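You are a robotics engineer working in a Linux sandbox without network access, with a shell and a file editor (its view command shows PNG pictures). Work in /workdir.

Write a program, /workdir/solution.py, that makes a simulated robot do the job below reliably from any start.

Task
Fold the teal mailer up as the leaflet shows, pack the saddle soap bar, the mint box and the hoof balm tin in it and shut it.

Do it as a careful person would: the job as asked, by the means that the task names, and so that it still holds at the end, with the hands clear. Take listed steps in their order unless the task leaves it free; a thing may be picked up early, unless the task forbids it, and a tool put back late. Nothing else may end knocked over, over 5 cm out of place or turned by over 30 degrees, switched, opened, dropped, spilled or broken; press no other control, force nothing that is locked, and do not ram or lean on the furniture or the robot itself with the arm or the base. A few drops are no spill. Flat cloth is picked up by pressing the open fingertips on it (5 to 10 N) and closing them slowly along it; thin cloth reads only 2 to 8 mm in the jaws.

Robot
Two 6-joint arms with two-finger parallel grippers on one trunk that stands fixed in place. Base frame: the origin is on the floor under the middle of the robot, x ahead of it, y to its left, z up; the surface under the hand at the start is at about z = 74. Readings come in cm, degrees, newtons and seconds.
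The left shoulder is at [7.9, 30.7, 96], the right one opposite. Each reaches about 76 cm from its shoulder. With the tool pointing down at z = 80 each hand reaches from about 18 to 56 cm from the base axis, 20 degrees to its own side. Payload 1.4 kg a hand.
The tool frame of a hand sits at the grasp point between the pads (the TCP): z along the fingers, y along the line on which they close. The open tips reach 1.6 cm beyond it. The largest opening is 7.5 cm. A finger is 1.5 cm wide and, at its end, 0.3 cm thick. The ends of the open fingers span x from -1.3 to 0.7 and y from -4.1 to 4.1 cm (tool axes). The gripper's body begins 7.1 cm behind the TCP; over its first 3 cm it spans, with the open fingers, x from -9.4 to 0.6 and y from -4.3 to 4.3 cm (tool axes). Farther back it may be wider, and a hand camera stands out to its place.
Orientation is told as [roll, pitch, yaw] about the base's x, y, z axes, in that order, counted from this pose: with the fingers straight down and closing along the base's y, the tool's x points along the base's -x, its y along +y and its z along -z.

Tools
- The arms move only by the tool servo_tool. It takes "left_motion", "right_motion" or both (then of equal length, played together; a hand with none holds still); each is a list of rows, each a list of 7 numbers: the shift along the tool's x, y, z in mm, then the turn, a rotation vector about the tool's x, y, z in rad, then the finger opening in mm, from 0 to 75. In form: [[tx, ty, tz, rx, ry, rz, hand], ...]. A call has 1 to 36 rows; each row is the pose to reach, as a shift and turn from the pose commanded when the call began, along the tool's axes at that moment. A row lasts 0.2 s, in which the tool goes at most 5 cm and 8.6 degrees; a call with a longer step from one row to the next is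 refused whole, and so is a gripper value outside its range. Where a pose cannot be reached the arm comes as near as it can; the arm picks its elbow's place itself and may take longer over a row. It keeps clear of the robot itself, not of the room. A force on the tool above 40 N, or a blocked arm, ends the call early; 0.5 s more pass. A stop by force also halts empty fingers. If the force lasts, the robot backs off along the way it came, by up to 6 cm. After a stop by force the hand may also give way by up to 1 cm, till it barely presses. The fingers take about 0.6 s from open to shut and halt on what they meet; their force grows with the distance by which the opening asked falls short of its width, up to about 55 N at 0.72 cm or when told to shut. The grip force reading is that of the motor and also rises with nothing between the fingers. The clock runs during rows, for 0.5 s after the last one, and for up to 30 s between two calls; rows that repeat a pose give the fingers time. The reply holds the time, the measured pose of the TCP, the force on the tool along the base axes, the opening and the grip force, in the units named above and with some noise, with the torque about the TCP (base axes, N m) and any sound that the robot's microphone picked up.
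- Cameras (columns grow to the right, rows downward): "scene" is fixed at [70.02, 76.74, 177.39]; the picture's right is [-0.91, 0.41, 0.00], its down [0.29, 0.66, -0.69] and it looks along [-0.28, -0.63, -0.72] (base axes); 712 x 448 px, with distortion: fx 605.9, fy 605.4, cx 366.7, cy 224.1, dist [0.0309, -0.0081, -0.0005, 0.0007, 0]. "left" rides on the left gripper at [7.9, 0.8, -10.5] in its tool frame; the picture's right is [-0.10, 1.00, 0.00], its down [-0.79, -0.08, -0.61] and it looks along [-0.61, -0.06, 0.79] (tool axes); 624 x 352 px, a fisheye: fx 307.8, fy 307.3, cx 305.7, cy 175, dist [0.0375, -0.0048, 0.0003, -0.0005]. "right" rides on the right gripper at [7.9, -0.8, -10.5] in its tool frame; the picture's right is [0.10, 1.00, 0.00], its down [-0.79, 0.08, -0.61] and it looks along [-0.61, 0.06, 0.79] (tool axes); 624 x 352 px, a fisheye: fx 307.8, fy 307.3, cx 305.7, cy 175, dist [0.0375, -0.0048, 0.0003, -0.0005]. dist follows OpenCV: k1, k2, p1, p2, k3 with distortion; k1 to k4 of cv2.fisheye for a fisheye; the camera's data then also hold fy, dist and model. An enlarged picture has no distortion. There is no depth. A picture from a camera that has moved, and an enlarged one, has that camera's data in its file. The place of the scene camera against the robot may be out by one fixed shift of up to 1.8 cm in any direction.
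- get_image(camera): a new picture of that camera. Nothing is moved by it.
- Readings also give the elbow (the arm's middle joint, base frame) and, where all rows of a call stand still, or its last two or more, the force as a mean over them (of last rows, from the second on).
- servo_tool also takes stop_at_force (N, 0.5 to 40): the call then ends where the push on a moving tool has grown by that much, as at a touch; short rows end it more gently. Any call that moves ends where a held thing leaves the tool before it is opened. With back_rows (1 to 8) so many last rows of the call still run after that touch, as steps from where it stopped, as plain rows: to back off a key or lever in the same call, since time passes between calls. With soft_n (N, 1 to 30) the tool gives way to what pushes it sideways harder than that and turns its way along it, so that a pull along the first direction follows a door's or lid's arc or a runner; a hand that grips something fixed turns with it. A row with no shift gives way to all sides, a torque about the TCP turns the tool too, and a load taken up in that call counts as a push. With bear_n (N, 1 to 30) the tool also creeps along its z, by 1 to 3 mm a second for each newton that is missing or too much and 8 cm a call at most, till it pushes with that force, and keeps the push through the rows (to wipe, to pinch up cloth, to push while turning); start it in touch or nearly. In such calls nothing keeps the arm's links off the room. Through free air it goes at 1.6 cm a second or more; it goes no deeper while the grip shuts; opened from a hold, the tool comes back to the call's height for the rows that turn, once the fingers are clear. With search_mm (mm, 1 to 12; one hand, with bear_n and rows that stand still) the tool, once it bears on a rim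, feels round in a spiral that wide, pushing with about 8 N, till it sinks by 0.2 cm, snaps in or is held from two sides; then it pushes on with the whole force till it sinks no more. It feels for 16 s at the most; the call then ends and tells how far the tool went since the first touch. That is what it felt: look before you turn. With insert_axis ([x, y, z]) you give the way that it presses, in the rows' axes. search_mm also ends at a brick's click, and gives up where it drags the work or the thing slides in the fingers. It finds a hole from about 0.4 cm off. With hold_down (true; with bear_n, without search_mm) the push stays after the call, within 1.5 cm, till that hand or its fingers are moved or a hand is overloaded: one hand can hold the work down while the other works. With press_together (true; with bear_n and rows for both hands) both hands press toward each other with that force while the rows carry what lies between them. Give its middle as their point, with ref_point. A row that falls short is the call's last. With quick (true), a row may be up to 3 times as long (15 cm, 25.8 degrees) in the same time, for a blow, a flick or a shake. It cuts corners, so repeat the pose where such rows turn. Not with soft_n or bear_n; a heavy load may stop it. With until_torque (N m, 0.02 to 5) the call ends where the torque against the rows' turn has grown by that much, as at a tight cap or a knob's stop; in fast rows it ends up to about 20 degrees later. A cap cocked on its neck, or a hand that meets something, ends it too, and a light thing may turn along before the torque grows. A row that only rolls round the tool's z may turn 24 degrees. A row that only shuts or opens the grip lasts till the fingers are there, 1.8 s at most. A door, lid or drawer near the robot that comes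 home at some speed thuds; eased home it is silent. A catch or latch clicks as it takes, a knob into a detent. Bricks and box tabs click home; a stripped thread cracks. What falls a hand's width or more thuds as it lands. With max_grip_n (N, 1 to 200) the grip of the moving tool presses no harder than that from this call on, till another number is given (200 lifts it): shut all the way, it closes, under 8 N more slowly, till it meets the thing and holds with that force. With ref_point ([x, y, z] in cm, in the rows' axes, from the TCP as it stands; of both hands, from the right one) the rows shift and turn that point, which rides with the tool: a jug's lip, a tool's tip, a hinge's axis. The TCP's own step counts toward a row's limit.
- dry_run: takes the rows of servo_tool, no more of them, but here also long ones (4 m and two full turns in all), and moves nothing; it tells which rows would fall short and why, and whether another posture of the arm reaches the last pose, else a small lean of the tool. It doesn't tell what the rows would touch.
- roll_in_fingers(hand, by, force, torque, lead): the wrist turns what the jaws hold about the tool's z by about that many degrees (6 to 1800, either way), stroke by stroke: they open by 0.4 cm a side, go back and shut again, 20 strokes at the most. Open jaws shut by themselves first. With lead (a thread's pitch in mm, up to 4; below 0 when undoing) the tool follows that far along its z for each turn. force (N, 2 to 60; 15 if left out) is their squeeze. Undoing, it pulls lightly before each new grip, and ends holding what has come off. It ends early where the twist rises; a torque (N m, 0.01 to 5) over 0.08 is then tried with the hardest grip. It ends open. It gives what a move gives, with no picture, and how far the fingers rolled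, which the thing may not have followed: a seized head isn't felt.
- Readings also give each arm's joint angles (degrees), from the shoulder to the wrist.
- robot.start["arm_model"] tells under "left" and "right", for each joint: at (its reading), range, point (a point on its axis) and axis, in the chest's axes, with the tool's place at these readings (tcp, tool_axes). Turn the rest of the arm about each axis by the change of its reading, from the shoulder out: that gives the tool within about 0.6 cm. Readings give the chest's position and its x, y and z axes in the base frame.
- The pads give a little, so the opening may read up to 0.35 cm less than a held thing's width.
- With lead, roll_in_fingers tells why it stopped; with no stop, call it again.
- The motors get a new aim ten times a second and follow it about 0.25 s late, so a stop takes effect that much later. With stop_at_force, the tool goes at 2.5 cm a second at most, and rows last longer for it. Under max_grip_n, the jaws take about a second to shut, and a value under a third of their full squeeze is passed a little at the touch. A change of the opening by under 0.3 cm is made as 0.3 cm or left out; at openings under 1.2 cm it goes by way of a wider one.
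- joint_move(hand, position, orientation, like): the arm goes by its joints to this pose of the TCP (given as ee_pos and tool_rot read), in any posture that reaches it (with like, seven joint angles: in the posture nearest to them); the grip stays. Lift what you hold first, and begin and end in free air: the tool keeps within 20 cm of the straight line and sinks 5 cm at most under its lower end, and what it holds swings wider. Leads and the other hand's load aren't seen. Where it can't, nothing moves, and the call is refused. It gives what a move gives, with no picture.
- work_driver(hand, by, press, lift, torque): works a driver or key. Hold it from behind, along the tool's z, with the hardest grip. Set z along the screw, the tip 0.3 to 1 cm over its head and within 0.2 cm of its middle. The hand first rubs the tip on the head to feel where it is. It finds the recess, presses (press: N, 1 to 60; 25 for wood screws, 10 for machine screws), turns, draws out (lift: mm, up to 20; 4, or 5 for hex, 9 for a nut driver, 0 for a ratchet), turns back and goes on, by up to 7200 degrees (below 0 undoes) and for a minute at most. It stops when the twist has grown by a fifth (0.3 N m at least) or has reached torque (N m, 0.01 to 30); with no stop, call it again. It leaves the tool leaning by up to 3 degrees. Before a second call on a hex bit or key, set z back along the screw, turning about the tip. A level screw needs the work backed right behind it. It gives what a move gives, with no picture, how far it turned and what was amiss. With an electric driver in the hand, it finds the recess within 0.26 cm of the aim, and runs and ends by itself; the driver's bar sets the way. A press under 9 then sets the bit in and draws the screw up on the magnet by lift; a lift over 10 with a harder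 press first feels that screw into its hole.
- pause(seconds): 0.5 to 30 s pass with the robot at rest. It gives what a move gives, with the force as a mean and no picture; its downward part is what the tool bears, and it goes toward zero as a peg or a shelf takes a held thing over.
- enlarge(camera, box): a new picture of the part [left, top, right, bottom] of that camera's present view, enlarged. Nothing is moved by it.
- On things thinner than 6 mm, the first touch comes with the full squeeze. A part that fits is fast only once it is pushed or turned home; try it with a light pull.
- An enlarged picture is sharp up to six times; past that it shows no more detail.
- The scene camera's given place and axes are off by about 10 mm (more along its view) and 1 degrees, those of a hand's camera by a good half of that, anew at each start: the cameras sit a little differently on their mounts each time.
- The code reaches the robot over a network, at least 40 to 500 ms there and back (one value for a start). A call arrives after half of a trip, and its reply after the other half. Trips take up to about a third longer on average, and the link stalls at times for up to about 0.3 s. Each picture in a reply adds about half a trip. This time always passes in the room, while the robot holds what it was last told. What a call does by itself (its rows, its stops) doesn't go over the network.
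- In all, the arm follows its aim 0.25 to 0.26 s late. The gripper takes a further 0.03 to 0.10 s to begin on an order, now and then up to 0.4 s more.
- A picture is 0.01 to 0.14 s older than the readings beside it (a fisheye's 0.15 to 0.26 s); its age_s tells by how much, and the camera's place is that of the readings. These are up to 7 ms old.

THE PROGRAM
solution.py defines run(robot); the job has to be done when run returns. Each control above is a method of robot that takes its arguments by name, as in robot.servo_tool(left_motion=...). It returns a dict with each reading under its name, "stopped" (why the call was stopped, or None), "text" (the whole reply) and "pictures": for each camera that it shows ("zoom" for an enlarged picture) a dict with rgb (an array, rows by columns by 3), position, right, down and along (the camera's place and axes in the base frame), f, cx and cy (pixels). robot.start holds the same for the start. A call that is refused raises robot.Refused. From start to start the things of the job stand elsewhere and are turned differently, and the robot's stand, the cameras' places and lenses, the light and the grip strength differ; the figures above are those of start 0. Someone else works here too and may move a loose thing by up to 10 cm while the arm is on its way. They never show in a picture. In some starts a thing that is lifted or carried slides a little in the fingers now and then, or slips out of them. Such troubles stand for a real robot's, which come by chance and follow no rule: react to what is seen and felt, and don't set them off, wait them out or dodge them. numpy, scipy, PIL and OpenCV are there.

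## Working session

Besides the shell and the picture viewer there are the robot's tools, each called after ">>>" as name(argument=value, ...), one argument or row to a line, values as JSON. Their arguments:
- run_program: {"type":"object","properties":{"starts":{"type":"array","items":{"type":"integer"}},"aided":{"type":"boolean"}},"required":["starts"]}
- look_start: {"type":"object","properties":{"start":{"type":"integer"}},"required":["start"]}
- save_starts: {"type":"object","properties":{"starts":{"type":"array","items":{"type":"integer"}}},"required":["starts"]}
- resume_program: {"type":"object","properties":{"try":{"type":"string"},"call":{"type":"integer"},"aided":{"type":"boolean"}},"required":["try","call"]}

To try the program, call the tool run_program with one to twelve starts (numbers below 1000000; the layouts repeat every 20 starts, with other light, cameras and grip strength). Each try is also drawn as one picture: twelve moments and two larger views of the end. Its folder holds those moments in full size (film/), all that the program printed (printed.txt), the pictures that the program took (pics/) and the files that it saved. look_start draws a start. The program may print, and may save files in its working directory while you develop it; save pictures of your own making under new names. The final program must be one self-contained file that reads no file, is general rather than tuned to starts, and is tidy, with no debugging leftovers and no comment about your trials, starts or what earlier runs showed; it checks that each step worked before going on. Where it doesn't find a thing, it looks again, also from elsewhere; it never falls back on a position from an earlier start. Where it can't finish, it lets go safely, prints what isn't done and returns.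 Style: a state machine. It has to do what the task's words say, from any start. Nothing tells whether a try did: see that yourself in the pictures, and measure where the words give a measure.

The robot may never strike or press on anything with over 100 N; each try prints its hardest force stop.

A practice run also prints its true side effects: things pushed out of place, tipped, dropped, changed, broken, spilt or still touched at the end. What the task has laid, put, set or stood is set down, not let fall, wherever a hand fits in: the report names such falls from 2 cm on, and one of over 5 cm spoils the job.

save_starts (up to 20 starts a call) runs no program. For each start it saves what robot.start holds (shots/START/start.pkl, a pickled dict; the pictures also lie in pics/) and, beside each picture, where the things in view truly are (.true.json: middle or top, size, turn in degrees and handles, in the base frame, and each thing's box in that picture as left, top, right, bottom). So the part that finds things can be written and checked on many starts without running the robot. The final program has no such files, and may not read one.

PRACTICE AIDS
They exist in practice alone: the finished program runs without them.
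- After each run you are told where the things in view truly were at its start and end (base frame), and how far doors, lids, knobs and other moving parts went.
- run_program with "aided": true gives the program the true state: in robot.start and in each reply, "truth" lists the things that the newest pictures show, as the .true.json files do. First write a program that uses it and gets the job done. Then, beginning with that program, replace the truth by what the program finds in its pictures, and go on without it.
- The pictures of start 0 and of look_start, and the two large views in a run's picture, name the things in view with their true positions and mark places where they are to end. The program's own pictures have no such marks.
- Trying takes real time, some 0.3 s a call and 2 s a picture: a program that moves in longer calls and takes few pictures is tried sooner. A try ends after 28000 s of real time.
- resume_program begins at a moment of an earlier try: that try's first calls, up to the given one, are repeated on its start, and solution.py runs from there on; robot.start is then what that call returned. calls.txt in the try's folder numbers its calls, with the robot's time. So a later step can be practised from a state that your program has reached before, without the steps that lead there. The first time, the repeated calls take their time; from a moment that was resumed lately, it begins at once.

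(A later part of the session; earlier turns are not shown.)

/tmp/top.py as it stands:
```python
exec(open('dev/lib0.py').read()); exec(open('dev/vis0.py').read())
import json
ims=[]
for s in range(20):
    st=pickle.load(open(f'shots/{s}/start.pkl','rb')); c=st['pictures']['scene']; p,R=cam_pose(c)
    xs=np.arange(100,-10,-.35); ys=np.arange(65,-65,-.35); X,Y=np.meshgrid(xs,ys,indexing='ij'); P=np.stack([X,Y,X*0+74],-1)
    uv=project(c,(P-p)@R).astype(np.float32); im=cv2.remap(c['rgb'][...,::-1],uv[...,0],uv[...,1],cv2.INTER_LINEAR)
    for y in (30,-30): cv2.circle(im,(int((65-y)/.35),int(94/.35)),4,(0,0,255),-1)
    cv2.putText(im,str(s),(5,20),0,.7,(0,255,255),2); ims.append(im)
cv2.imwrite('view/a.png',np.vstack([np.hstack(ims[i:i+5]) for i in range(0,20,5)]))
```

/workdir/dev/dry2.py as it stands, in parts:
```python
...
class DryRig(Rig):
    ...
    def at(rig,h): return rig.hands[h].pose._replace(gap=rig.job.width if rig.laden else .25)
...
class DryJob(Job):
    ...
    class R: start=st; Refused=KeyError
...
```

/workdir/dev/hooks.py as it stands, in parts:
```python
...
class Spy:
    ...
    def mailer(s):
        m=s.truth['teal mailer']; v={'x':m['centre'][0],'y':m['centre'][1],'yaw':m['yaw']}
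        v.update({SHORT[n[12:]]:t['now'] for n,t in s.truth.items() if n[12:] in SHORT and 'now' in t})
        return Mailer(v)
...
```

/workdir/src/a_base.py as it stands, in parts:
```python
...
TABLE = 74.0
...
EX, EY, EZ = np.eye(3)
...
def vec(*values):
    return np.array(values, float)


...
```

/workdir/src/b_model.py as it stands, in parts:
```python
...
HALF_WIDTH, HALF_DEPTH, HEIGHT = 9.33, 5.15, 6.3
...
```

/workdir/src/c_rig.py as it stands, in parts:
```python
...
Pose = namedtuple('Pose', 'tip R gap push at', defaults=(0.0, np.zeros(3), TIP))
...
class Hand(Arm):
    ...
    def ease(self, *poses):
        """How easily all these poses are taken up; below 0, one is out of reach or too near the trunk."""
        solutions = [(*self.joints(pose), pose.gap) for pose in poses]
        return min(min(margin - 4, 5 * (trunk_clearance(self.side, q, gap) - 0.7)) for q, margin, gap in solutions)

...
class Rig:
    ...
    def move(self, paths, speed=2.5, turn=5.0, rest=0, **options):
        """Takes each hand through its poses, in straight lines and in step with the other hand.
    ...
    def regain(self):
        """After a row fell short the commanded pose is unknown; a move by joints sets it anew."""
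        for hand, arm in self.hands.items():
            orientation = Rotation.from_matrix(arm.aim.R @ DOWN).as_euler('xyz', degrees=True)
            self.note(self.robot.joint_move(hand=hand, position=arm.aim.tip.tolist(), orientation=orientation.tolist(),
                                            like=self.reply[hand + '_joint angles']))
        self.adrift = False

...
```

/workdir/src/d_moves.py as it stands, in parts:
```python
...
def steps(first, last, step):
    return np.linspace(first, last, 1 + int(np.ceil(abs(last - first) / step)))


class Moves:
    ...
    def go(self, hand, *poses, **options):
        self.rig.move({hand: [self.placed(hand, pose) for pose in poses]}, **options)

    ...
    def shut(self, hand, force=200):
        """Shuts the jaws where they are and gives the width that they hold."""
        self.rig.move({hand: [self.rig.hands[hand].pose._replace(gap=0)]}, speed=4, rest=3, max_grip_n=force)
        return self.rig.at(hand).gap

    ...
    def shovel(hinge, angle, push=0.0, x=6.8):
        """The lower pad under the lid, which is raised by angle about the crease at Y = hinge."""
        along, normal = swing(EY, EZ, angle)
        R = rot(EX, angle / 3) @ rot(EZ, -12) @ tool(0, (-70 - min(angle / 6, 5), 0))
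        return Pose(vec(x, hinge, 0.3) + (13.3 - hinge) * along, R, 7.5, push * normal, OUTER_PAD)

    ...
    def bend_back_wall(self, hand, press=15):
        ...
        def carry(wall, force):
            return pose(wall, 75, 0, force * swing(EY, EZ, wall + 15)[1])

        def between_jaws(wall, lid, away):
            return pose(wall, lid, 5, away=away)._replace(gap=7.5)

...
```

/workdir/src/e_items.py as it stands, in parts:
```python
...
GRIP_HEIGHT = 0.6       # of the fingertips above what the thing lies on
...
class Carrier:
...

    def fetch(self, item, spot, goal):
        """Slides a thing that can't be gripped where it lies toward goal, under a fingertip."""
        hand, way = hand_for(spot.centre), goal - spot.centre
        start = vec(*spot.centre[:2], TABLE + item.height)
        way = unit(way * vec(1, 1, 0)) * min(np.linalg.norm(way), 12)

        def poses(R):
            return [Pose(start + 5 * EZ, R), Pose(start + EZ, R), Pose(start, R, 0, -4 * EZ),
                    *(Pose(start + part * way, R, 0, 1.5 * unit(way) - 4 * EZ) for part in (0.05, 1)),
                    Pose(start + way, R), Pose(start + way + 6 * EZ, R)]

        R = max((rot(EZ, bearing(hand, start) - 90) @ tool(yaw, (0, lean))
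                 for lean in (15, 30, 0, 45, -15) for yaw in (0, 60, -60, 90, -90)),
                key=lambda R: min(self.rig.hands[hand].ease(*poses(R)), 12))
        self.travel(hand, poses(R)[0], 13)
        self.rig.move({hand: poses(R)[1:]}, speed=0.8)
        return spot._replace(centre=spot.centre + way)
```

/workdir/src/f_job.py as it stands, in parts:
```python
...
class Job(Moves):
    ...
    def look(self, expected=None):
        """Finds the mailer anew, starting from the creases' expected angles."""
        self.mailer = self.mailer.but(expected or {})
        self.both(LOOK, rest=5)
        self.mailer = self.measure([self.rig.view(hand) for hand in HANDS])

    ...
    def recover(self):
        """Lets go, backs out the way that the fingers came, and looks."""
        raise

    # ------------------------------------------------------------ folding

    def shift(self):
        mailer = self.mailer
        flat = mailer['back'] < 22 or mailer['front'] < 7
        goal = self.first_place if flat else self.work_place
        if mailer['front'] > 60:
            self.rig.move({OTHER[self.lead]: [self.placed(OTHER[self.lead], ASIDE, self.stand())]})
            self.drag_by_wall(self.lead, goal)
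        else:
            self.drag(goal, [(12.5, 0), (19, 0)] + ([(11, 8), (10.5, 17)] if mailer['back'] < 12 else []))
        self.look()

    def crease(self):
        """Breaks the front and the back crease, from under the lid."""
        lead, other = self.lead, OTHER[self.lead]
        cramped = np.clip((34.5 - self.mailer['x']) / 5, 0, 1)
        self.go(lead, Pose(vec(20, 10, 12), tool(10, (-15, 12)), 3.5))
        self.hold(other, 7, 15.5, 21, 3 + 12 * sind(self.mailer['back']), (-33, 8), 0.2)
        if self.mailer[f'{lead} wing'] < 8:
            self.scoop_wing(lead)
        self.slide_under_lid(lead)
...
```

```bash
cd /workdir && cat dev/dry2.py dev/dry.py dev/build.py dev/last.sh dev/short.sh dev/lay.py dev/montage.py; ls; ls runs | tail -5; ls shots
```

```text
"""dry2.py layout: runs the job on an ideal robot and reports reach and clearances."""
import sys,glob,json,pickle
exec(open('/workdir/dev/top.py').read().split("if __name__")[0])
def truth(s):
    T={}
    for f in glob.glob(f'/workdir/shots/{s}/pics/*.true.json'):
        d=json.load(open(f)); T.update({t['name']:t for t in (d if isinstance(d,list) else d.get('things',d))})
    return T
VERBOSE='-v' in sys.argv
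class DryRig(Rig):
    t=0; job=None
    def play(rig,steps,**o):
        W={}; n=len(next(iter(steps.values()))); rig.t+=n*.2+.9
        def low(k,v,i,what):
            if k not in W or v<W[k][0]: W[k]=(v,i,what)
        f=sys._getframe(1)
        while f.f_code.co_name in ('move','go','play','both','travel','run'): f=f.f_back
        m=rig.job.mailer; tree=m and card_tree(m)
        for i in range(n):
            A={h:cloud(a.side,inverse(a.side,*(a.aim_at(steps[h][i]) if h in steps else a.aim)[:2])[0],a.pose.gap) for h,a in rig.hands.items()}
            if i%2 and i<n-1: continue
            C={}
            for h,a in rig.hands.items():
                q,mg=a.joints(a.pose); C[h]=c=cloud(a.side,q,a.pose.gap)
                if h not in steps: continue
                low('reach',mg,i,f'{h[0]} {q.round(0)}'); k=c[:,4]>0; z=c[k,2]-c[k,3]-TABLE; low('table',z.min(),i,h[0]+PART[int(c[k,4][z.argmin()])])
                low('platform',min(room(c),room(A[h])),i,h[0])
                if tree and (f.f_code.co_name in Job.__dict__ or f.f_code.co_name in Carrier.__dict__ or f.f_code.co_name!=rig.last or f.f_code.co_name in('hold','clasp','unclasp','let_go','drag')):
                    k=c[:,4]>(0 if f.f_code.co_name not in Job.__dict__ else -1); d,j=tree[0].query(c[k,:3]); d=d-c[k,3]-CARD/2; low('card',d.min(),i,f'{h[0]}{PART[int(c[k,4][d.argmin()])]}/{NAMES[tree[1][j[d.argmin()]]]}')
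            for key,a,b in (('hands',C['left'],C['right']),('aims',A['left'],A['right'])):
                low(key,apart(a,b),i,'')
        for h in steps: rig.hands[h].aim=rig.hands[h].aim_at(steps[h][-1])
        rig.last=f.f_code.co_name
        lim={'reach':5,'table':.25,'platform':.8,'hands':2.5,'aims':2,'card':.5}
        bad=[f'{k} {v:.1f}@{i}/{n} {w}' for k,(v,i,w) in W.items() if v<lim[k]]
        if bad: print(f'   {f.f_code.co_name}:{f.f_lineno}','; '.join(bad))
    def wait(rig,s=.5): rig.t+=s
    def at(rig,h): return rig.hands[h].pose._replace(gap=rig.job.width if rig.laden else .25)
    def view(rig,h,p=None): rig.t+=.5
class DryJob(Job):
    def survey(j):
        for pose in SURVEY: j.both(pose,SQUARE,rest=5)
        j.mailer=j.blank; j.first_place,j.work_place,j.lead=j.plan or plan_places(j.ground); j.spots=dict(j.true); print([p.origin[:2].tolist()+[p['yaw']] for p in (j.first_place,j.work_place)],j.lead)
    def fit_arms(j,b,v): return b
    def measure(j,v): return j.mailer
    def pick(j,item): j.width=item.width; return super().pick(item)
    def find(j,item,v,level=TABLE): return j.true[item.name]
    def lock_side(j,h): super().lock_side(h); return True
    def attempt(j,state): print(f't{j.rig.t:.0f}',*state); super().attempt(state)
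_set,_fetch=Carrier.set_down,Carrier.fetch
def set_down(c,item,g,centre,floor=0): _set(c,item,g,centre,floor); c.rig.job.true[item.name]=Spot(centre,g.heading,1); print('   set',centre[:2],g)
def fetch(c,item,spot,goal): r=c.rig.job.true[item.name]=_fetch(c,item,spot,goal); print('   fetched',spot.centre[:2],r.centre[:2]); return r
Carrier.set_down,Carrier.fetch=set_down,fetch
def ground_for(edge,foot,turn=0):
    g=Ground.__new__(Ground); u=MAP_POINTS@vec(cosd(turn),sind(turn),0); g.table=depth_inside((u>edge)&(u<foot+20)&(np.abs(MAP_POINTS[...,1])<60)); g.room=foot-u; return g
EDGE={0:(10.6,57.9,-44),7:(25,73,0),13:(26,74,0),1:(10,57,0),3:(10,58,0),16:(10,57,0),10:(20,68,0),6:(22,69,0),17:(25,73,0),15:(22,70,0),9:(22,70,0),12:(22,70,0)}
if __name__=='__main__':
    s=int(sys.argv[1]); st=pickle.load(open(f'/workdir/shots/{s}/start.pkl','rb')); T=truth(s)
    class R: start=st; Refused=KeyError
    j=DryJob(R); j.rig.__class__=DryRig; j.rig.job=j; j.rig.last=''; m=T['teal mailer']; j.blank=M(*m['centre'][:2],m['yaw']); j.plan=None; j.ground=ground_for(*EDGE.get(s,(14,62,0)))
    j.true={i.name:Spot(vec(*T[i.name]['centre'][:2],TABLE),T[i.name]['yaw'],1) for i in ITEMS}
    if '-i' in sys.argv:
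        for n in 'calibrate crease back_wall front_wall ears side flaps close'.split():
            def quiet(j,*a,f=getattr(Job,n)):
                p=DryRig.play; DryRig.play=lambda r,steps,**o:[setattr(r.hands[h],'aim',r.hands[h].aim_at(ps[-1])) for h,ps in steps.items()]; f(j,*a); DryRig.play=p
            setattr(DryJob,n,quiet)
        DryJob.attempt=Job.attempt
    j.run(); print('time',round(j.rig.t))
"""Runs solution.py on an ideal robot and reports reach margins and clearances."""
import sys,os,pickle,numpy as np
from scipy.spatial import cKDTree
os.makedirs('/tmp/dry',exist_ok=True); os.chdir('/tmp/dry')
G={'__name__':'sol'}; exec(compile(open('/workdir/solution.py').read(),'solution.py','exec'),G); globals().update({k:v for k,v in G.items() if not k.startswith('__')})
exec(open('/workdir/dev/body.py').read())
def card_cloud(m,names):
    g=np.stack([*np.meshgrid(np.arange(-23,23,.4),np.arange(-12,28,.4))],-1).reshape(-1,2); n=panel_at(g); k=np.isin(n,[NAMES.index(a) for a in names]); g=np.c_[g[k],np.full(k.sum(),CARD/2)]
    return m.place(n[k],g),n[k]
class Fake:
    class Refused(Exception): pass
    def __init__(s,start,state=None):
        s.start=start; s.t=0; s.n=state['n'] if state else 0; s.m=None; s.all=False
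        s.aim={h:(state['hands'][h]['aim'] if state else forward(SIDE[h],read_joints(start,h))[:2]) for h in HANDS}; s.gap={h:(state['hands'][h]['pose'][2] if state else 7.5) for h in HANDS}
    def reply(s):
        r={'time':s.t,'stopped':None,'text':'','pictures':{}}
        for h in HANDS:
            q=inverse(SIDE[h],*s.aim[h])[0]; r[h+'_joint angles']=np.insert(q,2,0); r[h+'_finger_gap']=s.gap[h]
        return r
    def servo_tool(s,**k):
        s.n+=1; a0=dict(s.aim); rows={h:k[h+'_motion'] for h in HANDS if h+'_motion' in k}; n=len(next(iter(rows.values()))); s.t+=n*.2+.7
        for i in range(n):
            for h in rows:
                r=np.array(rows[h][i]); s.aim[h]=(a0[h][0]+a0[h][1]@r[:3]/10,a0[h][1]@rotvec(np.degrees(r[3:6]))); s.gap[h]=r[6]/10
        return s.reply()
    def pause(s,seconds): s.n+=1; s.t+=seconds; return s.reply()
    def enlarge(s,**k): s.n+=1; return s.reply()
play0=Rig.play; CARDS={'m':None,'names':os.environ.get('CARDS','').split(',') if os.environ.get('CARDS') else []}; G['CARDS']=CARDS
def play(rig,steps,**o):
    W={}; n=len(next(iter(steps.values())))
    def low(k,v,i,what):
        if k not in W or v<W[k][0]: W[k]=(v,i,what)
    card=card_cloud(CARDS['m'],CARDS['names']) if CARDS['m'] is not None and CARDS['names'] else None
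    tree=card and cKDTree(card[0])
    import copy; twin={h:copy.copy(a) for h,a in rig.hands.items()}
    for i in range(n):
        C={}; A={h:cloud(a.side,inverse(a.side,*(a.aim_at(steps[h][i]) if h in steps else a.aim)[:2])[0],a.pose.gap) for h,a in twin.items()}
        for h,a in rig.hands.items():
            p=steps[h][i] if h in steps else a.pose; q,mg=a.joints(p); C[h]=c=cloud(a.side,q,p.gap)
            if h not in steps: continue
            low('reach',mg,i,f'{h[0]} {q.round(0)}')
            k=c[:,4]>0; z=c[k,2]-c[k,3]-TABLE; low('table',z.min(),i,h[0]+PART[int(c[k,4][z.argmin()])])
            for e in (c,A[h]):
                k=e[:,4]<6; d=np.minimum(np.linalg.norm(np.maximum(np.abs(e[k,:3]-vec(0,0,80))-vec(17.3,43,5),0),axis=1),np.hypot(np.maximum(np.hypot(e[k,0]-6,np.abs(e[k,1])-30)-6.5,0),np.maximum(e[k,2]-98,0)))-e[k,3]*np.where(e[k,4]==4,1.28,1); low('platform',d.min(),i,h[0]+PART[int(e[k,4][d.argmin()])])
            if card:
                k=c[:,4]>0; d,j=tree.query(c[k,:3]); d=d-c[k,3]-CARD/2; low('card',d.min(),i,f'{h[0]}{PART[int(c[k,4][d.argmin()])]}/{NAMES[card[1][j[d.argmin()]]]}')
        for key,a,b in (('hands',C['left'],C['right']),('aims',A['left'],A['right']),('aims',C['left'],A['right']),('aims',A['left'],C['right'])):
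            d=np.linalg.norm(a[:,None,:3]-b[None,:,:3],axis=-1)-a[:,None,3]-b[None,:,3]; u,v=np.unravel_index(d.argmin(),d.shape); low(key,d.min(),i,PART[int(a[u,4])]+'/'+PART[int(b[v,4])])
    lim={'reach':8,'table':.25,'platform':1.5,'hands':2.5,'aims':float(os.environ.get('AIMS',2.5)),'card':.4}
    bad=[f'{k} {v:.1f}@{i}/{n} {w}' for k,(v,i,w) in W.items() if v<lim[k]]
    if bad:
        f=sys._getframe(1)
        while f.f_code.co_name in ('move','go','play'): f=f.f_back
        print(f'{f.f_code.co_name}:{f.f_lineno}','; '.join(bad),file=sys.stderr)
    return play0(rig,steps,**o)
Rig.play=play
if __name__=='__main__':
    import zlib,base64
    st=pickle.load(open('/workdir/shots/7/start.pkl','rb')); ck=G.get('CHECKPOINT'); state=ck and pickle.loads(zlib.decompress(base64.b64decode(ck)))
    G['DRY']=True; G["Moves"].where=lambda s,h:s.mailer.local(s.rig.hands[h].pose.tip+s.rig.hands[h].pose.R@(s.rig.hands[h].pose.at-TIP))*vec(SIDE[h],1,1); G["keep_view"]=lambda *a:None
    f=Fake(st,state); G['run'](f); log=open('log.txt').read()
    print('time',round(f.t)); print(log[-700:] if 'Error' in log else log.splitlines()[-2] if 'Setback' in log else 'ok')
"""build.py [experiment.py [checkpoint.pkl]] -> solution.py (no argument: the final program)"""
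import sys,glob,base64,zlib,pickle
s=''.join(open(f).read() for f in sorted(glob.glob('/workdir/src/*.py')))
if len(sys.argv)>1:
    s+=open('/workdir/dev/hooks.py').read()
    if len(sys.argv)>2:
        b=open(sys.argv[2],'rb').read(); s+=f"CHECKPOINT={base64.b64encode(zlib.compress(b))!r}\n"; print('resume at call',pickle.loads(b)['n'])
    else: s+='CHECKPOINT=None\n'
    s+=''.join(open(f).read() for f in sys.argv[1].split(','))
open('/workdir/solution.py','w').write(s); compile(s,'solution.py','exec')
#!/bin/bash
# last.sh [cols scale]: the newest run's log and a montage of its zooms
d=$(ls -d /workdir/runs/* | tail -1); echo $d; cat $d/log.txt
n=$(grep -c '^#' $d/log.txt); python3 /workdir/dev/montage.py /workdir/view/a.png ${1:-3} ${2:-0.62} $(ls $d/pics/*_zoom.png | tail -${3:-$n})
#!/bin/bash
/workdir/dev/last.sh "$@" | sed -E 's/ (lfe|lbe|rfe|rbe|lo|ro|lt|rt|li|ri)[=~][0-9]+//g'
import json,glob,numpy as np
for s in range(20):
    T={}
    for f in glob.glob(f'shots/{s}/pics/*.true.json'):
        d=json.load(open(f))
        for t in (d if isinstance(d,list) else d.get('things',d)):
            T[t['name']]=t
    m=T['teal mailer']; c=np.array(m['centre'][:2]); y=np.radians(m['yaw']); R=np.array([[np.cos(y),-np.sin(y)],[np.sin(y),np.cos(y)]])
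    o=f"{s:2d} M({c[0]:.0f},{c[1]:.0f},{m['yaw']:.0f})"
    for n in ('saddle soap bar','mint box','hoof balm tin','mailer leaflet'):
        t=T.get(n)
        if t:
            p=np.array(t['centre'][:2]); l=(p-c)@R
            o+=f" {n.split()[-2]}({p[0]:.0f},{p[1]:.0f},{t['yaw']:.0f})[{l[0]:.0f},{l[1]:.0f}]"
    print(o)
print(T['mailer leaflet']); print(T['teal mailer']); print(T['hoof balm tin']); print(list(T))
import sys, cv2, numpy as np
def montage(files, out, cols=2, scale=1.0, labels=None):
    ims=[cv2.imread(f) if isinstance(f,str) else f for f in files]
    h=max(i.shape[0] for i in ims); w=max(i.shape[1] for i in ims)
    rows=(len(ims)+cols-1)//cols
    M=np.zeros((rows*h,cols*w,3),np.uint8)
    for k,i in enumerate(ims):
        r,c=divmod(k,cols)
        M[r*h:r*h+i.shape[0],c*w:c*w+i.shape[1]]=i
        lab=labels[k] if labels else (files[k][-30:] if isinstance(files[k],str) else str(k))
        cv2.putText(M,lab,(c*w+4,r*h+16),0,0.5,(0,0,0),3); cv2.putText(M,lab,(c*w+4,r*h+16),0,0.5,(255,255,255),1)
    if scale!=1: M=cv2.resize(M,None,fx=scale,fy=scale,interpolation=cv2.INTER_AREA if scale<1 else cv2.INTER_CUBIC)
    cv2.imwrite(out,M)
if __name__=='__main__':
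    montage(sys.argv[4:],sys.argv[1],int(sys.argv[2]),float(sys.argv[3]))
dev
pics
runs
shots
solution.py
src
src_078
start0
view
074_start7
075_start7
076_start7
077_start7
078_start7
0
1
10
11
12
13
14
15
16
17
18
19
2
3
4
5
6
7
8
9
```

```bash
cd /workdir && cat dev/hooks.py dev/top.py dev/body.py dev/lab.py; python3 dev/lay.py; python3 dev/dry2.py 7
```

```text
# ================================================================ development hooks
import sys, pickle, base64, time, traceback, zlib
np.set_printoptions(precision=2, suppress=True, linewidth=170)
SHORT={'front wall':'front','back wall':'back','lid':'lid','tuck flap':'tuck'}
for _h in HANDS:
    SHORT.update({f'{_h} front ear':f'{_h} front ear',f'{_h} back ear':f'{_h} back ear',f'{_h} lid wing':f'{_h} wing',f'{_h} outer wall':f'{_h} outer',f'{_h} wall top':f'{_h} top',f'{_h} inner wall':f'{_h} inner'})
def abbr(n): return ''.join(w[0] for w in n.split()) if ' ' in n else n
class Spy:
    """Counts calls and keeps the newest truth."""
    def __init__(s,robot,n=0):
        s.robot=robot; s.n=n; s.start=robot.start; s.Refused=robot.Refused; s.truth={}; s.take(robot.start); s.time=robot.start.get('time',0); s.scene=robot.start['pictures'].get('scene')
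    def take(s,r):
        s.new={t['name']:t for t in r.get('truth',[]) or []}; s.truth.update(s.new); s.time=r.get('time',getattr(s,'__dict__').get('time',0))
    def __getattr__(s,name):
        def call(**kw):
            r=getattr(s.robot,name)(**kw); s.n+=1
            if r.get('pictures'): s.take(r)
            s.time=r.get('time',s.time)
            extra=[l for l in r['text'].splitlines() if any(w in l.lower() for w in ('sound','click','heard','thud','short','could not','left the'))]
            if r.get('stopped') or extra: print('   !',s.n,r.get('stopped'),[e[:200] for e in extra])
            return r
        return call
    def mailer(s):
        m=s.truth['teal mailer']; v={'x':m['centre'][0],'y':m['centre'][1],'yaw':m['yaw']}
        v.update({SHORT[n[12:]]:t['now'] for n,t in s.truth.items() if n[12:] in SHORT and 'now' in t})
        return Mailer(v)
    def snap(s,tag='',at=(0,3,4),half=17):
        c=s.scene; d=s.mailer().world(at)-c['position']; z=d@c['along']; u=c['cx']+c['f']*(d@c['right'])/z; v=c['cy']+c['f']*(d@c['down'])/z; r=half*c['f']/z
        s.enlarge(camera='scene',box=[int(b) for b in (max(0,u-r*1.5),max(0,v-r),min(712,u+r*1.5),min(448,v+r))])
        m=s.mailer(); seen={SHORT.get(n[12:]) for n in s.new}
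        print(f"#{s.n} t{s.time:.0f} {tag} M({m['x']},{m['y']},{m['yaw']:.0f}) tilt{s.truth['teal mailer'].get('tilt')}",' '.join(f"{abbr(k)}{'=' if k in seen else '~'}{m[k]:.0f}" for k in NAMES[1:] if abs(m[k])>0.6),'?',','.join(abbr(k) for k in ('front','back','lid','tuck') if k not in seen))
        return m
def save(name,rig,**more):
    spy=rig.robot; rig.robot=None; reply=rig.reply; rig.reply={k:v for k,v in reply.items() if k!='pictures'}
    scene={k:v for k,v in spy.scene.items() if k!='rgb'}
    open(f'ck_{name}.pkl','wb').write(pickle.dumps(dict(n=spy.n,hands={h:a.__dict__|{'pose':tuple(a.pose),'aim':tuple(a.aim)[:2]} for h,a in rig.hands.items()},reply=rig.reply,sounds=rig.sounds,scene=scene,truth=spy.truth,more=more)))
    rig.robot=spy; rig.reply=reply; print('saved',name,'call',spy.n)
def restore(robot):
    d=pickle.loads(zlib.decompress(base64.b64decode(CHECKPOINT))); rig=Rig.__new__(Rig); rig.robot=Spy(robot,d['n']); rig.robot.scene=d['scene']; rig.robot.truth=d['truth']
    rig.reply=d['reply']; rig.sounds=d['sounds']; rig.hands={}
    for h,a in d['hands'].items():
        rig.hands[h]=Hand.__new__(Hand); rig.hands[h].__dict__.update(a); rig.hands[h].pose=Pose(*a['pose']); rig.hands[h].aim=Pose(*a['aim'],a['pose'][2]); rig.adrift=False
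    return rig,d['more']
def report(rig,m,hand,tag=''):
    p=rig.at(hand); w=rig.hands[hand].pose
    print(f"  {tag} {hand[0]} tip={m.local(p.tip)} e={(p.tip-w.tip)@m.R} dR={(logrot(p.R@w.R.T)@m.R).round(0)} g={p.gap}")
def keep_view(rig,hand,tag):
    v=rig.view(hand); m=rig.robot.mailer()
    pickle.dump(dict(hand=hand,picture=dict(rgb=v.rgb,f=v.focal[0],fy=v.focal[1],cx=v.centre[0],cy=v.centre[1],dist=v.lens[:-1][::-1]),q=v.q,lead=v.lead,pose=(v.eye,v.axes),truth=m.values),open(f'view_{rig.robot.n:03d}_{tag}.pkl','wb'))
    return v
def logged(body):
    def run(robot):
        out=sys.stdout; sys.stdout=open('log.txt','w',buffering=1)
        try: body(robot)
        except Exception: print(traceback.format_exc()[-900:])
        finally: sys.stdout=out
    return run
exec(open('/workdir/dev/lab.py').read())
import pickle,sys
sys.path.insert(0,'/workdir/dev'); from montage import montage
def start_views(s):
    st=pickle.load(open(f'/workdir/shots/{s}/start.pkl','rb'))
    class R: start=st
    rig=Rig(R); return rig,[rig.view(h,st['pictures'][h]) for h in HANDS]
if __name__=='__main__':
    ims=[]
    gx,gy=np.arange(85,5,-.25),np.arange(65,-65,-.25); G=np.stack([*np.meshgrid(gx,gy,indexing='ij'),np.full((len(gx),len(gy)),74.)],-1)
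    for s in map(int,sys.argv[1:]):
        rig,V=start_views(s); m=search_blank(V); [fit_camera(v,m) for v in V]
        acc=np.zeros((*G.shape[:2],3)); w=np.zeros(G.shape[:2])+1e-9
        for v in V:
            p=v.project(G); ok=(sample(v.hidden,p,1)<.5)/np.linalg.norm(G-v.eye,axis=-1)**8; acc+=sample(v.rgb,p,0)*ok[...,None]*1e12; w+=ok*1e12
        im=(acc/w[...,None]).astype(np.uint8)[...,::-1].copy()
        for x in range(10,85,10): cv2.line(im,(0,(85-x)*4),(520,(85-x)*4),(255,255,255),1); cv2.putText(im,str(x),(0,(85-x)*4),0,.4,(255,255,255))
        for y in range(-60,61,20): cv2.line(im,((65-y)*4,0),((65-y)*4,320),(200,200,200),1)
        ims.append(im)
    montage(ims,'/workdir/view/a.png',3,1.0,sys.argv[1:])
# collision cloud of an arm: x,y,z,radius,part
PART=['tip','finger','body','motor','camera','wrist','arm']
_HC={}
def hand_cloud(gap,side,fine=False):
    key=(round(gap,1),side,fine)
    if key in _HC: return _HC[key]
    P=[]; s1,s2=(.4,.5) if fine else (.9,1.3)
    for d in np.linspace(0,8.7,1+int(8.7/s1)):
        xf=np.interp(d,[0,2,4,6,7.5,8.7],[-.8,-1.6,-2.8,-5.3,-8.5,-9.4])
        for x in np.linspace(xf,.6,2+int((.6-xf)/s2)):
            for s in (-1,1):
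                for t in (0,.3+.22*d): P.append((x,s*min(gap/2+t,max(4.3,gap/2+.3+.22*min(d,6))),1.6-d,0,0 if d<(1.5 if fine else 3) else 1))
    for d in np.linspace(8.7,11.7,1+int(3/s2)):
        for x in np.linspace(-9.4,.6,1+int(10/s2)):
            for y in np.linspace(-4.3,4.3,1+int(8.6/s2)):
                if d<8.8 or x in(-9.4,.6) or abs(y)==4.3: P.append((x,y,1.6-d,0,2))
    for d in (14,15.5,17,18.2): P.append((-4.4,0,1.6-d,3.1,3))
    for t in np.linspace(0,1,10 if fine else 6): P.append((-1.5+9.4*t,-.8*side*t,-13.5+3*t,.6+1.2*(t==1),4))
    _HC[key]=np.array(P); return _HC[key]
def cloud(side,q,gap,fine=False):
    c=forward(side,q); H=hand_cloud(gap,side,fine); P=[np.c_[c.tcp+H[:,:3]@c.R.T,H[:,3:]]]; _,sh,el,kn,wr,_=c.origins; out=-side*c.axes[4]; ax=c.axes[3]
    P.append([(*wr,3.5,5),(*(wr+3*out),3.6,5),(*(wr+5.8*out),3.7,5),(*((wr+kn)/2+2.5*out),2.5,5),(*(wr+kn)/2,3,5),(*(kn+1.2*ax),3.5,5),(*(kn-1.2*ax),3.5,5)])
    P.append([(*(el+(kn-el)*t),3.8,6) for t in np.linspace(.1,.9,8)])
    return np.concatenate(P)
import glob,numpy as np
from scipy.spatial import cKDTree
exec(''.join(open(f).read() for f in sorted(glob.glob('/workdir/src/*.py')))); np.set_printoptions(precision=2,suppress=True,linewidth=200)
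MV=Moves(None,None)
def M(x=38,y=0,yaw=-90,**k): return Mailer({'x':x,'y':y,'yaw':yaw,**{a.replace('_',' '):b for a,b in k.items()}})
def margin(pose,m,hand='right',full=False):
    p=MV.placed(hand,pose,m); r=inverse(SIDE[hand],p.tip-p.R@TIP,p.R); return r if full else r[1]
exec(open('/workdir/dev/body.py').read())
_g=np.stack([*np.meshgrid(np.arange(-23,23,.3),np.arange(-12,28,.3))],-1).reshape(-1,2); _n=panel_at(_g); _g,_n=np.c_[_g[_n>=0],np.full((_n>=0).sum(),CARD/2)],_n[_n>=0]
def card_tree(m,skip=()):
    k=~np.isin(_n,[NAMES.index(a) for a in skip]); return cKDTree(m.place(_n[k],_g[k])),_n[k]
def room(c):
    k=c[:,4]<6; e=c[k]
    return (np.minimum(np.linalg.norm(np.maximum(np.abs(e[:,:3]-vec(0,0,80))-vec(17.3,43,5),0),axis=1),np.hypot(np.maximum(np.hypot(e[:,0]-6,np.abs(e[:,1])-30)-6.5,0),np.maximum(e[:,2]-98,0)))-e[:,3]*np.where(e[:,4]==4,1.28,1)).min()
def body(pose,m,hand='right',fine=True):
    p=MV.placed(hand,pose,m); q,mg=inverse(SIDE[hand],p.tip-p.R@TIP,p.R); return cloud(SIDE[hand],q,pose.gap,fine),mg
def clearance(pose,m,tree,hand='right',tip=False):
    c,_=body(pose,m,hand); H=c if tip else c[c[:,4]>0]
    d,j=tree[0].query(H[:,:3]); d=d-H[:,3]-CARD/2; i=d.argmin(); z=(H[:,2]-H[:,3]-TABLE).min()
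    return (round(d[i],2),PART[int(H[i,4])],NAMES[tree[1][j[i]]]) if d[i]<z else (round(z,2),'','table')
def apart(a,b):
    d,j=cKDTree(b[b[:,3]==0,:3]).query(a[:,:3]); r=(d-a[:,3]).min(); bb=b[b[:,3]>0]
    return min(r,(np.linalg.norm(a[:,None,:3]-bb[None,:,:3],axis=-1)-a[:,None,3]-bb[None,:,3]).min())
 0 M(23,-10,-127) soap(63,9,-147)[-38,20] mint(42,12,122)[-29,2] balm(26,-44,56)[26,23] mailer(58,-38,-137)[2,45]
 1 M(22,-4,-105) soap(38,22,-6)[-30,9] mint(20,26,-141)[-29,-9] balm(37,-33,38)[23,22]
 2 M(34,9,-88) soap(41,51,147)[-42,8] mint(49,35,125)[-25,16] balm(43,-19,-44)[28,8]
 3 M(25,0,-106) soap(55,32,-75)[-38,20] mint(48,20,176)[-25,17] balm(27,-42,-137)[40,13]
 4 M(28,2,-127) soap(53,23,-68)[-32,7] mint(24,25,-44)[-16,-17] balm(42,-36,-6)[22,34]
 5 M(28,13,-108) soap(25,42,120)[-27,-12] mint(46,44,177)[-35,7] balm(39,-13,-73)[22,18]
 6 M(37,12,-78) soap(51,35,-104)[-20,18] mint(45,51,-71)[-37,15] balm(58,-6,-14)[22,17]
 7 M(38,-1,-90) soap(65,21,-48)[-22,26] mint(52,30,78)[-31,14] balm(36,-52,162)[51,-2]
 8 M(35,-7,-123) soap(54,21,-51)[-34,1] mint(30,14,143)[-15,-16] balm(47,-35,-69)[17,25]
 9 M(39,-3,-107) soap(60,23,-99)[-31,13] mint(34,27,114)[-27,-13] balm(33,-38,-66)[36,5]
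10 M(37,0,-128) soap(49,30,56)[-31,-9] mint(60,27,177)[-35,1] balm(61,-22,68)[3,32]
11 M(31,6,-56) soap(34,31,131)[-19,16] mint(54,30,165)[-7,33] balm(42,-28,-82)[34,-11]
12 M(38,-13,-62) soap(57,19,-99)[-19,31] mint(30,22,-146)[-35,9] balm(38,-44,70)[28,-15]
13 M(46,-6,-85) soap(61,27,45)[-32,18] mint(44,30,-121)[-36,1] balm(54,-38,53)[33,5]
14 M(26,12,-61) soap(40,39,44)[-17,26] mint(56,42,-89)[-12,42] balm(21,-25,-38)[30,-21]
15 M(41,-5,-107) soap(51,28,-77)[-35,0] mint(31,32,-25)[-32,-20] balm(60,-30,177)[18,25]
16 M(30,11,-124) soap(51,24,101)[-23,10] mint(42,37,-127)[-28,-4] balm(41,-32,4)[29,34]
17 M(41,3,-95) soap(66,25,-105)[-23,23] mint(42,35,145)[-31,-2] balm(41,-30,-155)[33,3]
18 M(34,-5,-107) soap(42,40,-2)[-46,-5] mint(48,28,167)[-36,4] balm(43,-28,173)[20,15]
19 M(31,-5,-55) soap(45,19,72)[-12,25] mint(59,33,110)[-15,45] balm(45,-37,26)[34,-7]
t0 survey
[[38.5, 0.0, -90], [38.5, 0.0, -90]] right
t21 park saddle soap bar
   set [45. 39.] Grasp(hand='left', heading=np.float64(12.994616791916505), lean=35)
t48 calibrate
t124 crease
   tip_base:835 card 0.3@0/17 rfinger/right wing
   raise_back_wall:840 card 0.3@0/18 rfinger/right wing
t201 back_wall
   bend_back_wall:861 reach -4.9@5/6 r [ -1.  68.  42.  93.  27. -93.]
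   bend_back_wall:862 reach 1.1@0/7 r [  0.  66.  47.  87.  26. -90.]
t247 front_wall
   hold:723 card 0.3@4/16 lbody/left wing
   let_go:753 card 0.3@0/14 lbody/left wing
t288 ears left
   shut:714 card 0.2@0/4 rfinger/front
   clasp:736 card 0.2@0/9 rfinger/front
   unclasp:749 card -0.0@0/17 rfinger/front
t345 ears right
   clasp:734 card 0.2@9/10 lfinger/front
   shut:714 card 0.4@0/4 lfinger/front
   clasp:736 card 0.4@0/9 lfinger/front
   unclasp:749 card -0.1@0/17 lfinger/front
t403 side right
   clasp:734 card 0.2@9/10 lfinger/front
   shut:714 card 0.4@0/4 lfinger/front
   clasp:736 card 0.4@0/9 lfinger/front
   tilt:742 card 0.4@8/12 lfinger/front
   unclasp:749 card 0.4@0/17 lfinger/front
   unclasp:749 card 0.0@0/14 rfinger/right front ear
t482 side left
   shut:714 card 0.0@0/4 rfinger/front
   clasp:736 card 0.0@0/9 rfinger/front
   tilt:742 card 0.0@0/12 rfinger/front
   unclasp:749 card 0.0@0/17 rfinger/front
   unclasp:749 card 0.0@0/14 lfinger/left front ear
t553 pack saddle soap bar
   set_down:1178 card 0.2@0/4 lfinger/left inner
   set [38.7  3.1] Grasp(hand='left', heading=0.0, lean=12)
t589 pack mint box
   set_down:1178 card 0.2@0/4 lfinger/right inner
   set_down:1179 card 0.4@0/10 lfinger/right top
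   set [38.7 -5.3] Grasp(hand='left', heading=0.0, lean=20)
t630 pack hoof balm tin
   set [38.3 -1.2] Grasp(hand='right', heading=90.0, lean=12)
t683 flaps
   shut:714 card 0.1@0/4 lfinger/front
   clasp:736 card 0.1@0/9 lfinger/front
   shut:714 card 0.2@0/4 rfinger/right wing
   unclasp:749 card 0.1@0/17 lfinger/front
   shut:714 card 0.1@0/4 lfinger/front
   clasp:736 card 0.1@0/9 lfinger/front
   unclasp:749 card 0.2@0/10 rfinger/right wing
   fold_wing:1067 card 0.0@0/17 rfinger/right wing
   unclasp:749 card 0.1@0/17 lfinger/front
t812 close
   lower_lid:1100 card -0.1@0/21 rfinger/tuck
   let_go:753 card 0.0@0/7 rbody/tuck
time 846Traceback (most recent call last):
  File "/workdir/dev/lay.py", line 16, in <module>
    print(T['mailer leaflet']); print(T['teal mailer']); print(T['hoof balm tin']); print(list(T))
          ~^^^^^^^^^^^^^^^^^^
KeyError: 'mailer leaflet'
```

```bash
cd /workdir && grep -n "def raise_back_wall" -A42 src_078/d_moves.py; ls src_078
```

```text
146:    def raise_back_wall(self, hand):
147-        self.go(hand, *(self.shovel(HALF_DEPTH, angle, min(angle / 2, 3.5)) for angle in steps(0, 76, 5)),
148-                speed=0.8, rest=2)
149-
150-    def bend_back_wall(self, hand, press=15):
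151-        """Takes the raised lid in the jaws and carries it forward and down, upright as it is. That sets the
152-        back wall upright and leaves the lid leaning back, out of the way."""
153-        def pose(wall, lid, gap, push=NO_PUSH, away=0.0):
154-            R = rot(EX, lid - 90) @ tool(90, (-64, 0))
155-            foot, up = vec(6.8, HALF_DEPTH, CARD / 2), swing(EY, EZ, wall)[0]
156-            tip = foot + HEIGHT * up + 3.7 * swing(EY, EZ, lid)[0] + max(gap - CARD, 0) / 2 * R[:, 1] - away * R[:, 2]
157-            return Pose(foot + 4 * up, R, gap, push, TIP + R.T @ (foot + 4 * up - tip))
158-
159-        def carry(wall, force):
160-            return pose(wall, 75, 0, force * swing(EY, EZ, wall + 15)[1])
161-
162-        self.go(hand, pose(82, 82, 7.5, -EY), pose(82, 82, 2, -EY), speed=1.2, rest=1)
163-        self.shut(hand)
164-        self.go(hand, *(carry(wall, 7) for wall in steps(95, 140, 7)), carry(148, press), speed=0.5, rest=1)
165-        self.rig.wait(SET_TIME)
166-        self.go(hand, *(carry(wall, 0) for wall in steps(145, 100, 15)), speed=1)
167-        self.go(hand, pose(100, 75, 1)._replace(gap=7.5), rest=1)
168-        self.go(hand, pose(100, 82, 1, away=9)._replace(gap=7.5), speed=2)
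169-
170-    def right_back_wall(self, hand):
171-        """Pushes the back wall upright again after the ears have tipped it out."""
172-        def pose(angle, push=0.0, away=0.0):
173-            along, normal = swing(EY, EZ, angle)
174-            place = vec(7.5 + away, HALF_DEPTH, CARD / 2) + 4 * along - 0.8 * normal
175-            return Pose(place, tool(0, (-70, 0)), 0, push * normal)
176-
177-        start = self.mailer['back'] - 15
178-        self.go(hand, pose(start, 0, 9), pose(start))
179-        self.go(hand, pose(85, 1), pose(99, 2), speed=0.8, rest=2)
180-        self.go(hand, pose(70), pose(70, 0, 9), speed=1.5)
181-
182-    def bend_front_wall(self, hand, press=12):
183-        """Takes the raised edge on the finger's side, then bends the wall over with the tip till it has set."""
184-        hinge, rest = vec(3, -HALF_DEPTH, CARD / 2), min(self.mailer['front'], 70)
185-
186-        def pose(angle, push=5.2):
187-            along, normal = swing(-EY, EZ, angle)
188-            if angle < 80:
a_base.py
b_model.py
c_rig.py
d_moves.py
```

```bash
cd /workdir && python3 - <<'E'
import re
p='src/d_moves.py'; s=open(p).read()
a=s.index("        def between_jaws(wall, lid, away):"); b=s.index("        self.shut(hand)\n        self.go(hand, *(carry(wall, 7)")
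s=s[:a]+'''        start = min(self.mailer['back'] + self.mailer['lid'] / 4, 76) - 16
        self.go(hand, self.shovel(HALF_DEPTH, start, x=17))
        self.go(hand, self.shovel(HALF_DEPTH, start), speed=1.5)
        self.go(hand, *(self.shovel(HALF_DEPTH, angle, 2.5) for angle in steps(start + 6, 76, 6)), speed=1, rest=1)
        self.go(hand, pose(82, 82, 7.5, -EY), pose(82, 82, 2, -EY), speed=1.2, rest=1)
'''+s[b:]
open(p,'w').write(s)
p='src/f_job.py'; s=open(p).read()
s=s.replace('''        """Lets go, backs out the way that the fingers came, and looks."""
        raise
''','''        """Lets go, backs out the way that the fingers came, and looks."""
        for _ in range(3):
            try:
                self.back_out()
                if self.mailer:
                    self.look()
                return
            except (Setback, self.rig.robot.Refused) as setback:
                print('backing out -', setback)

    def back_out(self):
        rig, paths = self.rig, {}
        if rig.adrift:
            rig.regain()
        if rig.laden:
            self.carrier.put_aside(rig.laden)
        for hand, arm in rig.hands.items():
            held = rig.at(hand).gap
            free = Pose(arm.pose.tip, arm.pose.R, min(held + 2, 7.5) if held > 0.1 else 0)
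            away = [free._replace(tip=free.tip - back * free.R[:, 2] + rise * EZ) for back, rise in ((8, 1), (5, 1), (0, 5))]
            low = free.tip[2] < TABLE + 18
            paths[hand] = [free._replace(gap=arm.pose.gap), free, free, max(away, key=lambda pose: min(arm.ease(pose), 0)) if low else free]
        rig.move(paths, speed=1.5)
''')
open(p,'w').write(s)
p='src/e_items.py'; s=open(p).read()
s=s.replace('''    def fetch(self''','''    def put_aside(self, hand):
        """Lowers what the hand may still hold till it lies on something, and lets go."""
        pose = self.rig.hands[hand].pose
        self.rig.laden = None
        if self.rig.at(hand).gap > 1:
            self.rig.move({hand: [pose._replace(tip=vec(*pose.tip[:2], TABLE + GRIP_HEIGHT))]}, speed=1, rest=2)

    def fetch(self''')
open(p,'w').write(s)
E
for s in 7 0 1 4; do python3 dev/dry2.py $s | grep -v -E '^   (shut|clasp|unclasp|tilt):[0-9]+ card'; done
```

```text
t0 survey
[[38.5, 0.0, -90], [38.5, 0.0, -90]] right
t21 park saddle soap bar
   set [45. 39.] Grasp(hand='left', heading=np.float64(12.994616791916505), lean=35)
t48 calibrate
t124 crease
   tip_base:835 card 0.3@0/17 rfinger/right wing
   raise_back_wall:840 card 0.3@0/18 rfinger/right wing
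t201 back_wall
t252 front_wall
   hold:723 card 0.3@4/16 lbody/left wing
   let_go:753 card 0.3@0/14 lbody/left wing
t292 ears left
t350 ears right
t408 side right
t486 side left
t557 pack saddle soap bar
   set_down:1175 card 0.2@0/4 lfinger/left inner
   set [38.7  3.1] Grasp(hand='left', heading=0.0, lean=12)
t593 pack mint box
   set_down:1175 card 0.2@0/4 lfinger/right inner
   set_down:1176 card 0.4@0/10 lfinger/right top
   set [38.7 -5.3] Grasp(hand='left', heading=0.0, lean=20)
t634 pack hoof balm tin
   set [38.3 -1.2] Grasp(hand='right', heading=90.0, lean=12)
t687 flaps
   fold_wing:1064 card 0.0@0/17 rfinger/right wing
t816 close
   lower_lid:1097 card -0.1@0/21 rfinger/tuck
   let_go:753 card 0.0@0/7 rbody/tuck
time 850
t0 survey
[[38.5, 0.0, -90], [37.5, 6.0, -90]] left
t21 park saddle soap bar
   fetched [62.7  8.7] [59.47 20.26]
   set [55.5 34.5] Grasp(hand='left', heading=np.float64(5.194428907734806), lean=28)
t64 park mint box
   set [42. 12.] Grasp(hand='left', heading=np.float64(-26.56505117707799), lean=12)
t90 park mint box
   set [42. 12.] Grasp(hand='left', heading=np.float64(-26.56505117707799), lean=12)
t115 park mint box
   set [42. 12.] Grasp(hand='left', heading=np.float64(-26.56505117707799), lean=12)
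t139 park mint box
   set [42. 12.] Grasp(hand='left', heading=np.float64(-26.56505117707799), lean=12)
Not done: park mint box and what follows it.
time 164
t0 survey
[[29.5, 0.0, -90], [36.5, 0.0, -90]] right
t21 park saddle soap bar
   set [43.5 37.5] Grasp(hand='left', heading=np.float64(11.309932474020213), lean=12)
t45 park mint box
   fetched [20.4 25.9] [26.71 36.11]
   hover:1150 platform -2.3@6/14 l
   fetch:1199 platform -2.3@0/22 l
   fetched [26.71 36.11] [28.5 39. ]
   hover:1150 platform -0.9@16/22 l
   fetch:1199 platform -0.8@0/22 l
   fetched [28.5 39. ] [28.5 39. ]
   hover:1150 platform -0.9@18/22 l
   fetch:1199 platform -0.8@0/22 l
   fetched [28.5 39. ] [28.5 39. ]
   hover:1150 platform -0.9@18/22 l
   fetch:1199 platform -0.8@0/22 l
   fetched [28.5 39. ] [28.5 39. ]
   hover:1150 platform -0.9@16/22 l
   fetch:1199 platform -0.8@0/22 l
   fetched [28.5 39. ] [28.5 39. ]
   hover:1150 platform -0.9@16/22 l
park mint box - the mint box could not be taken
   back_out:1420 platform -0.9@9/10 l
   look:1343 platform -0.4@0/21 l
t152 park hoof balm tin
   set [ 40.5 -37.5] Grasp(hand='right', heading=np.float64(-12.264773727892402), lean=12)
t177 shift
t197 calibrate
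t274 crease
   tip_base:835 card 0.3@0/17 rfinger/right wing; hands 1.7@14/17 
   tip_base:837 hands 1.7@0/9 
   raise_back_wall:840 card 0.3@0/18 rfinger/right wing
t351 shift
t368 back_wall
t418 front_wall
   hold:723 card 0.3@4/16 lbody/left wing
   bend_front_wall:895 platform 0.2@16/18 r
   let_go:753 card 0.3@0/14 lbody/left wing
t458 ears left
   fold_ear:917 platform 0.4@3/4 l
   fold_ear:918 platform 0.3@4/6 l
t516 ears right
   fold_ear:917 platform 0.4@3/4 r
   fold_ear:918 platform 0.3@4/6 r
t574 side right
t653 side left
t724 pack saddle soap bar
   set_down:1175 card 0.2@0/4 lfinger/left inner
   set [36.9  4.1] Grasp(hand='left', heading=np.float64(0.0), lean=12)
t760 pack mint box
   fetched [28.5 39. ] [28.5 39. ]
   hover:1150 platform -0.9@18/22 l
   fetch:1199 platform -0.8@0/22 l
   fetched [28.5 39. ] [28.5 39. ]
   hover:1150 platform -0.9@18/22 l
   fetch:1199 platform -0.8@0/22 l
   fetched [28.5 39. ] [28.5 39. ]
   hover:1150 platform -0.9@18/22 l
   fetch:1199 platform -0.8@0/22 l
   fetched [28.5 39. ] [28.5 39. ]
   hover:1150 platform -0.9@16/22 l
   fetch:1199 platform -0.8@0/22 l
   fetched [28.5 39. ] [28.5 39. ]
   hover:1150 platform -0.9@16/22 l
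   fetch:1199 platform -0.8@0/22 l
   fetched [28.5 39. ] [28.5 39. ]
   hover:1150 platform -0.9@16/22 l
pack mint box - the mint box could not be taken
   back_out:1420 platform -0.9@4/8 l
   look:1343 platform -0.4@0/21 l
t870 pack mint box
   fetched [28.5 39. ] [28.5 39. ]
   hover:1150 platform -0.9@18/22 l
   fetch:1199 platform -0.8@0/22 l
   fetched [28.5 39. ] [28.5 39. ]
   hover:1150 platform -0.9@18/22 l
   fetch:1199 platform -0.8@0/22 l
   fetched [28.5 39. ] [28.5 39. ]
   hover:1150 platform -0.9@18/22 l
   fetch:1199 platform -0.8@0/22 l
   fetched [28.5 39. ] [28.5 39. ]
   hover:1150 platform -0.9@16/22 l
   fetch:1199 platform -0.8@0/22 l
   fetched [28.5 39. ] [28.5 39. ]
   hover:1150 platform -0.9@18/22 l
   fetch:1199 platform -0.8@0/22 l
   fetched [28.5 39. ] [28.5 39. ]
   hover:1150 platform -0.9@18/22 l
pack mint box - the mint box could not be taken
   back_out:1420 platform -0.9@0/8 l
   look:1343 platform -0.4@0/21 l
t981 pack mint box
   fetched [28.5 39. ] [28.5 39. ]
   hover:1150 platform -0.9@18/22 l
   fetch:1199 platform -0.8@0/22 l
   fetched [28.5 39. ] [28.5 39. ]
   hover:1150 platform -0.9@18/22 l
   fetch:1199 platform -0.8@0/22 l
   fetched [28.5 39. ] [28.5 39. ]
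   hover:1150 platform -0.9@18/22 l
   fetch:1199 platform -0.8@0/22 l
   fetched [28.5 39. ] [28.5 39. ]
   hover:1150 platform -0.9@18/22 l
   fetch:1199 platform -0.8@0/22 l
   fetched [28.5 39. ] [28.5 39. ]
   hover:1150 platform -0.9@18/22 l
   fetch:1199 platform -0.8@0/22 l
   fetched [28.5 39. ] [28.5 39. ]
   hover:1150 platform -0.9@18/22 l
pack mint box - the mint box could not be taken
   back_out:1420 platform -0.9@0/8 l
   look:1343 platform -0.4@0/21 l
t1091 pack mint box
   fetched [28.5 39. ] [28.5 39. ]
   hover:1150 platform -0.9@18/22 l
   fetch:1199 platform -0.8@0/22 l
   fetched [28.5 39. ] [28.5 39. ]
   hover:1150 platform -0.9@18/22 l
   fetch:1199 platform -0.8@0/22 l
   fetched [28.5 39. ] [28.5 39. ]
   hover:1150 platform -0.9@18/22 l
   fetch:1199 platform -0.8@0/22 l
   fetched [28.5 39. ] [28.5 39. ]
   hover:1150 platform -0.9@18/22 l
   fetch:1199 platform -0.8@0/22 l
   fetched [28.5 39. ] [28.5 39. ]
   hover:1150 platform -0.9@18/22 l
   fetch:1199 platform -0.8@0/22 l
   fetched [28.5 39. ] [28.5 39. ]
   hover:1150 platform -0.9@18/22 l
pack mint box - the mint box could not be taken
   back_out:1420 platform -0.9@0/8 l
   look:1343 platform -0.4@0/21 l
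Not done: pack mint box and what follows it.
time 1201
t0 survey
[[33.5, 0.0, -90], [38.5, 0.0, -90]] right
t21 park saddle soap bar
   set [54.  31.5] Grasp(hand='left', heading=np.float64(1.7899106082460694), lean=20)
t47 park mint box
   fetched [24.1 24.9] [29.68 35.53]
   hover:1150 platform -0.9@18/22 l
   hover:1150 platform -0.4@0/22 l
   set [31.5 39. ] Grasp(hand='left', heading=np.float64(19.44003482817619), lean=12)
t92 shift
t114 calibrate
t190 crease
   tip_base:835 card 0.3@0/17 rfinger/right wing
   raise_back_wall:840 card 0.3@0/18 rfinger/right wing
t267 shift
t283 back_wall
t333 front_wall
   hold:723 card 0.3@4/16 lbody/left wing
   let_go:753 card 0.3@0/14 lbody/left wing
t374 ears left
t432 ears right
t489 side right
t568 side left
t639 pack saddle soap bar
   set_down:1175 card 0.2@0/4 lfinger/left inner
   set [38.9  4.1] Grasp(hand='left', heading=np.float64(0.0), lean=12)
t675 pack mint box
   set_down:1175 card 0.2@0/4 lfinger/right top
   set_down:1176 card 0.5@0/11 lfinger/right top
   set [38.9 -4.3] Grasp(hand='left', heading=np.float64(0.0), lean=12)
t713 pack hoof balm tin
   set [38.5 -0.2] Grasp(hand='right', heading=np.float64(90.0), lean=12)
t763 flaps
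   fold_wing:1064 card 0.0@0/17 rfinger/right wing
t892 close
   lower_lid:1097 card -0.1@0/21 rfinger/tuck
   let_go:753 card 0.0@0/7 rbody/tuck
time 926
```

```bash
cd /workdir && python3 dev/top.py 0 1 4 8 14 19
```

```text
(no output)
```

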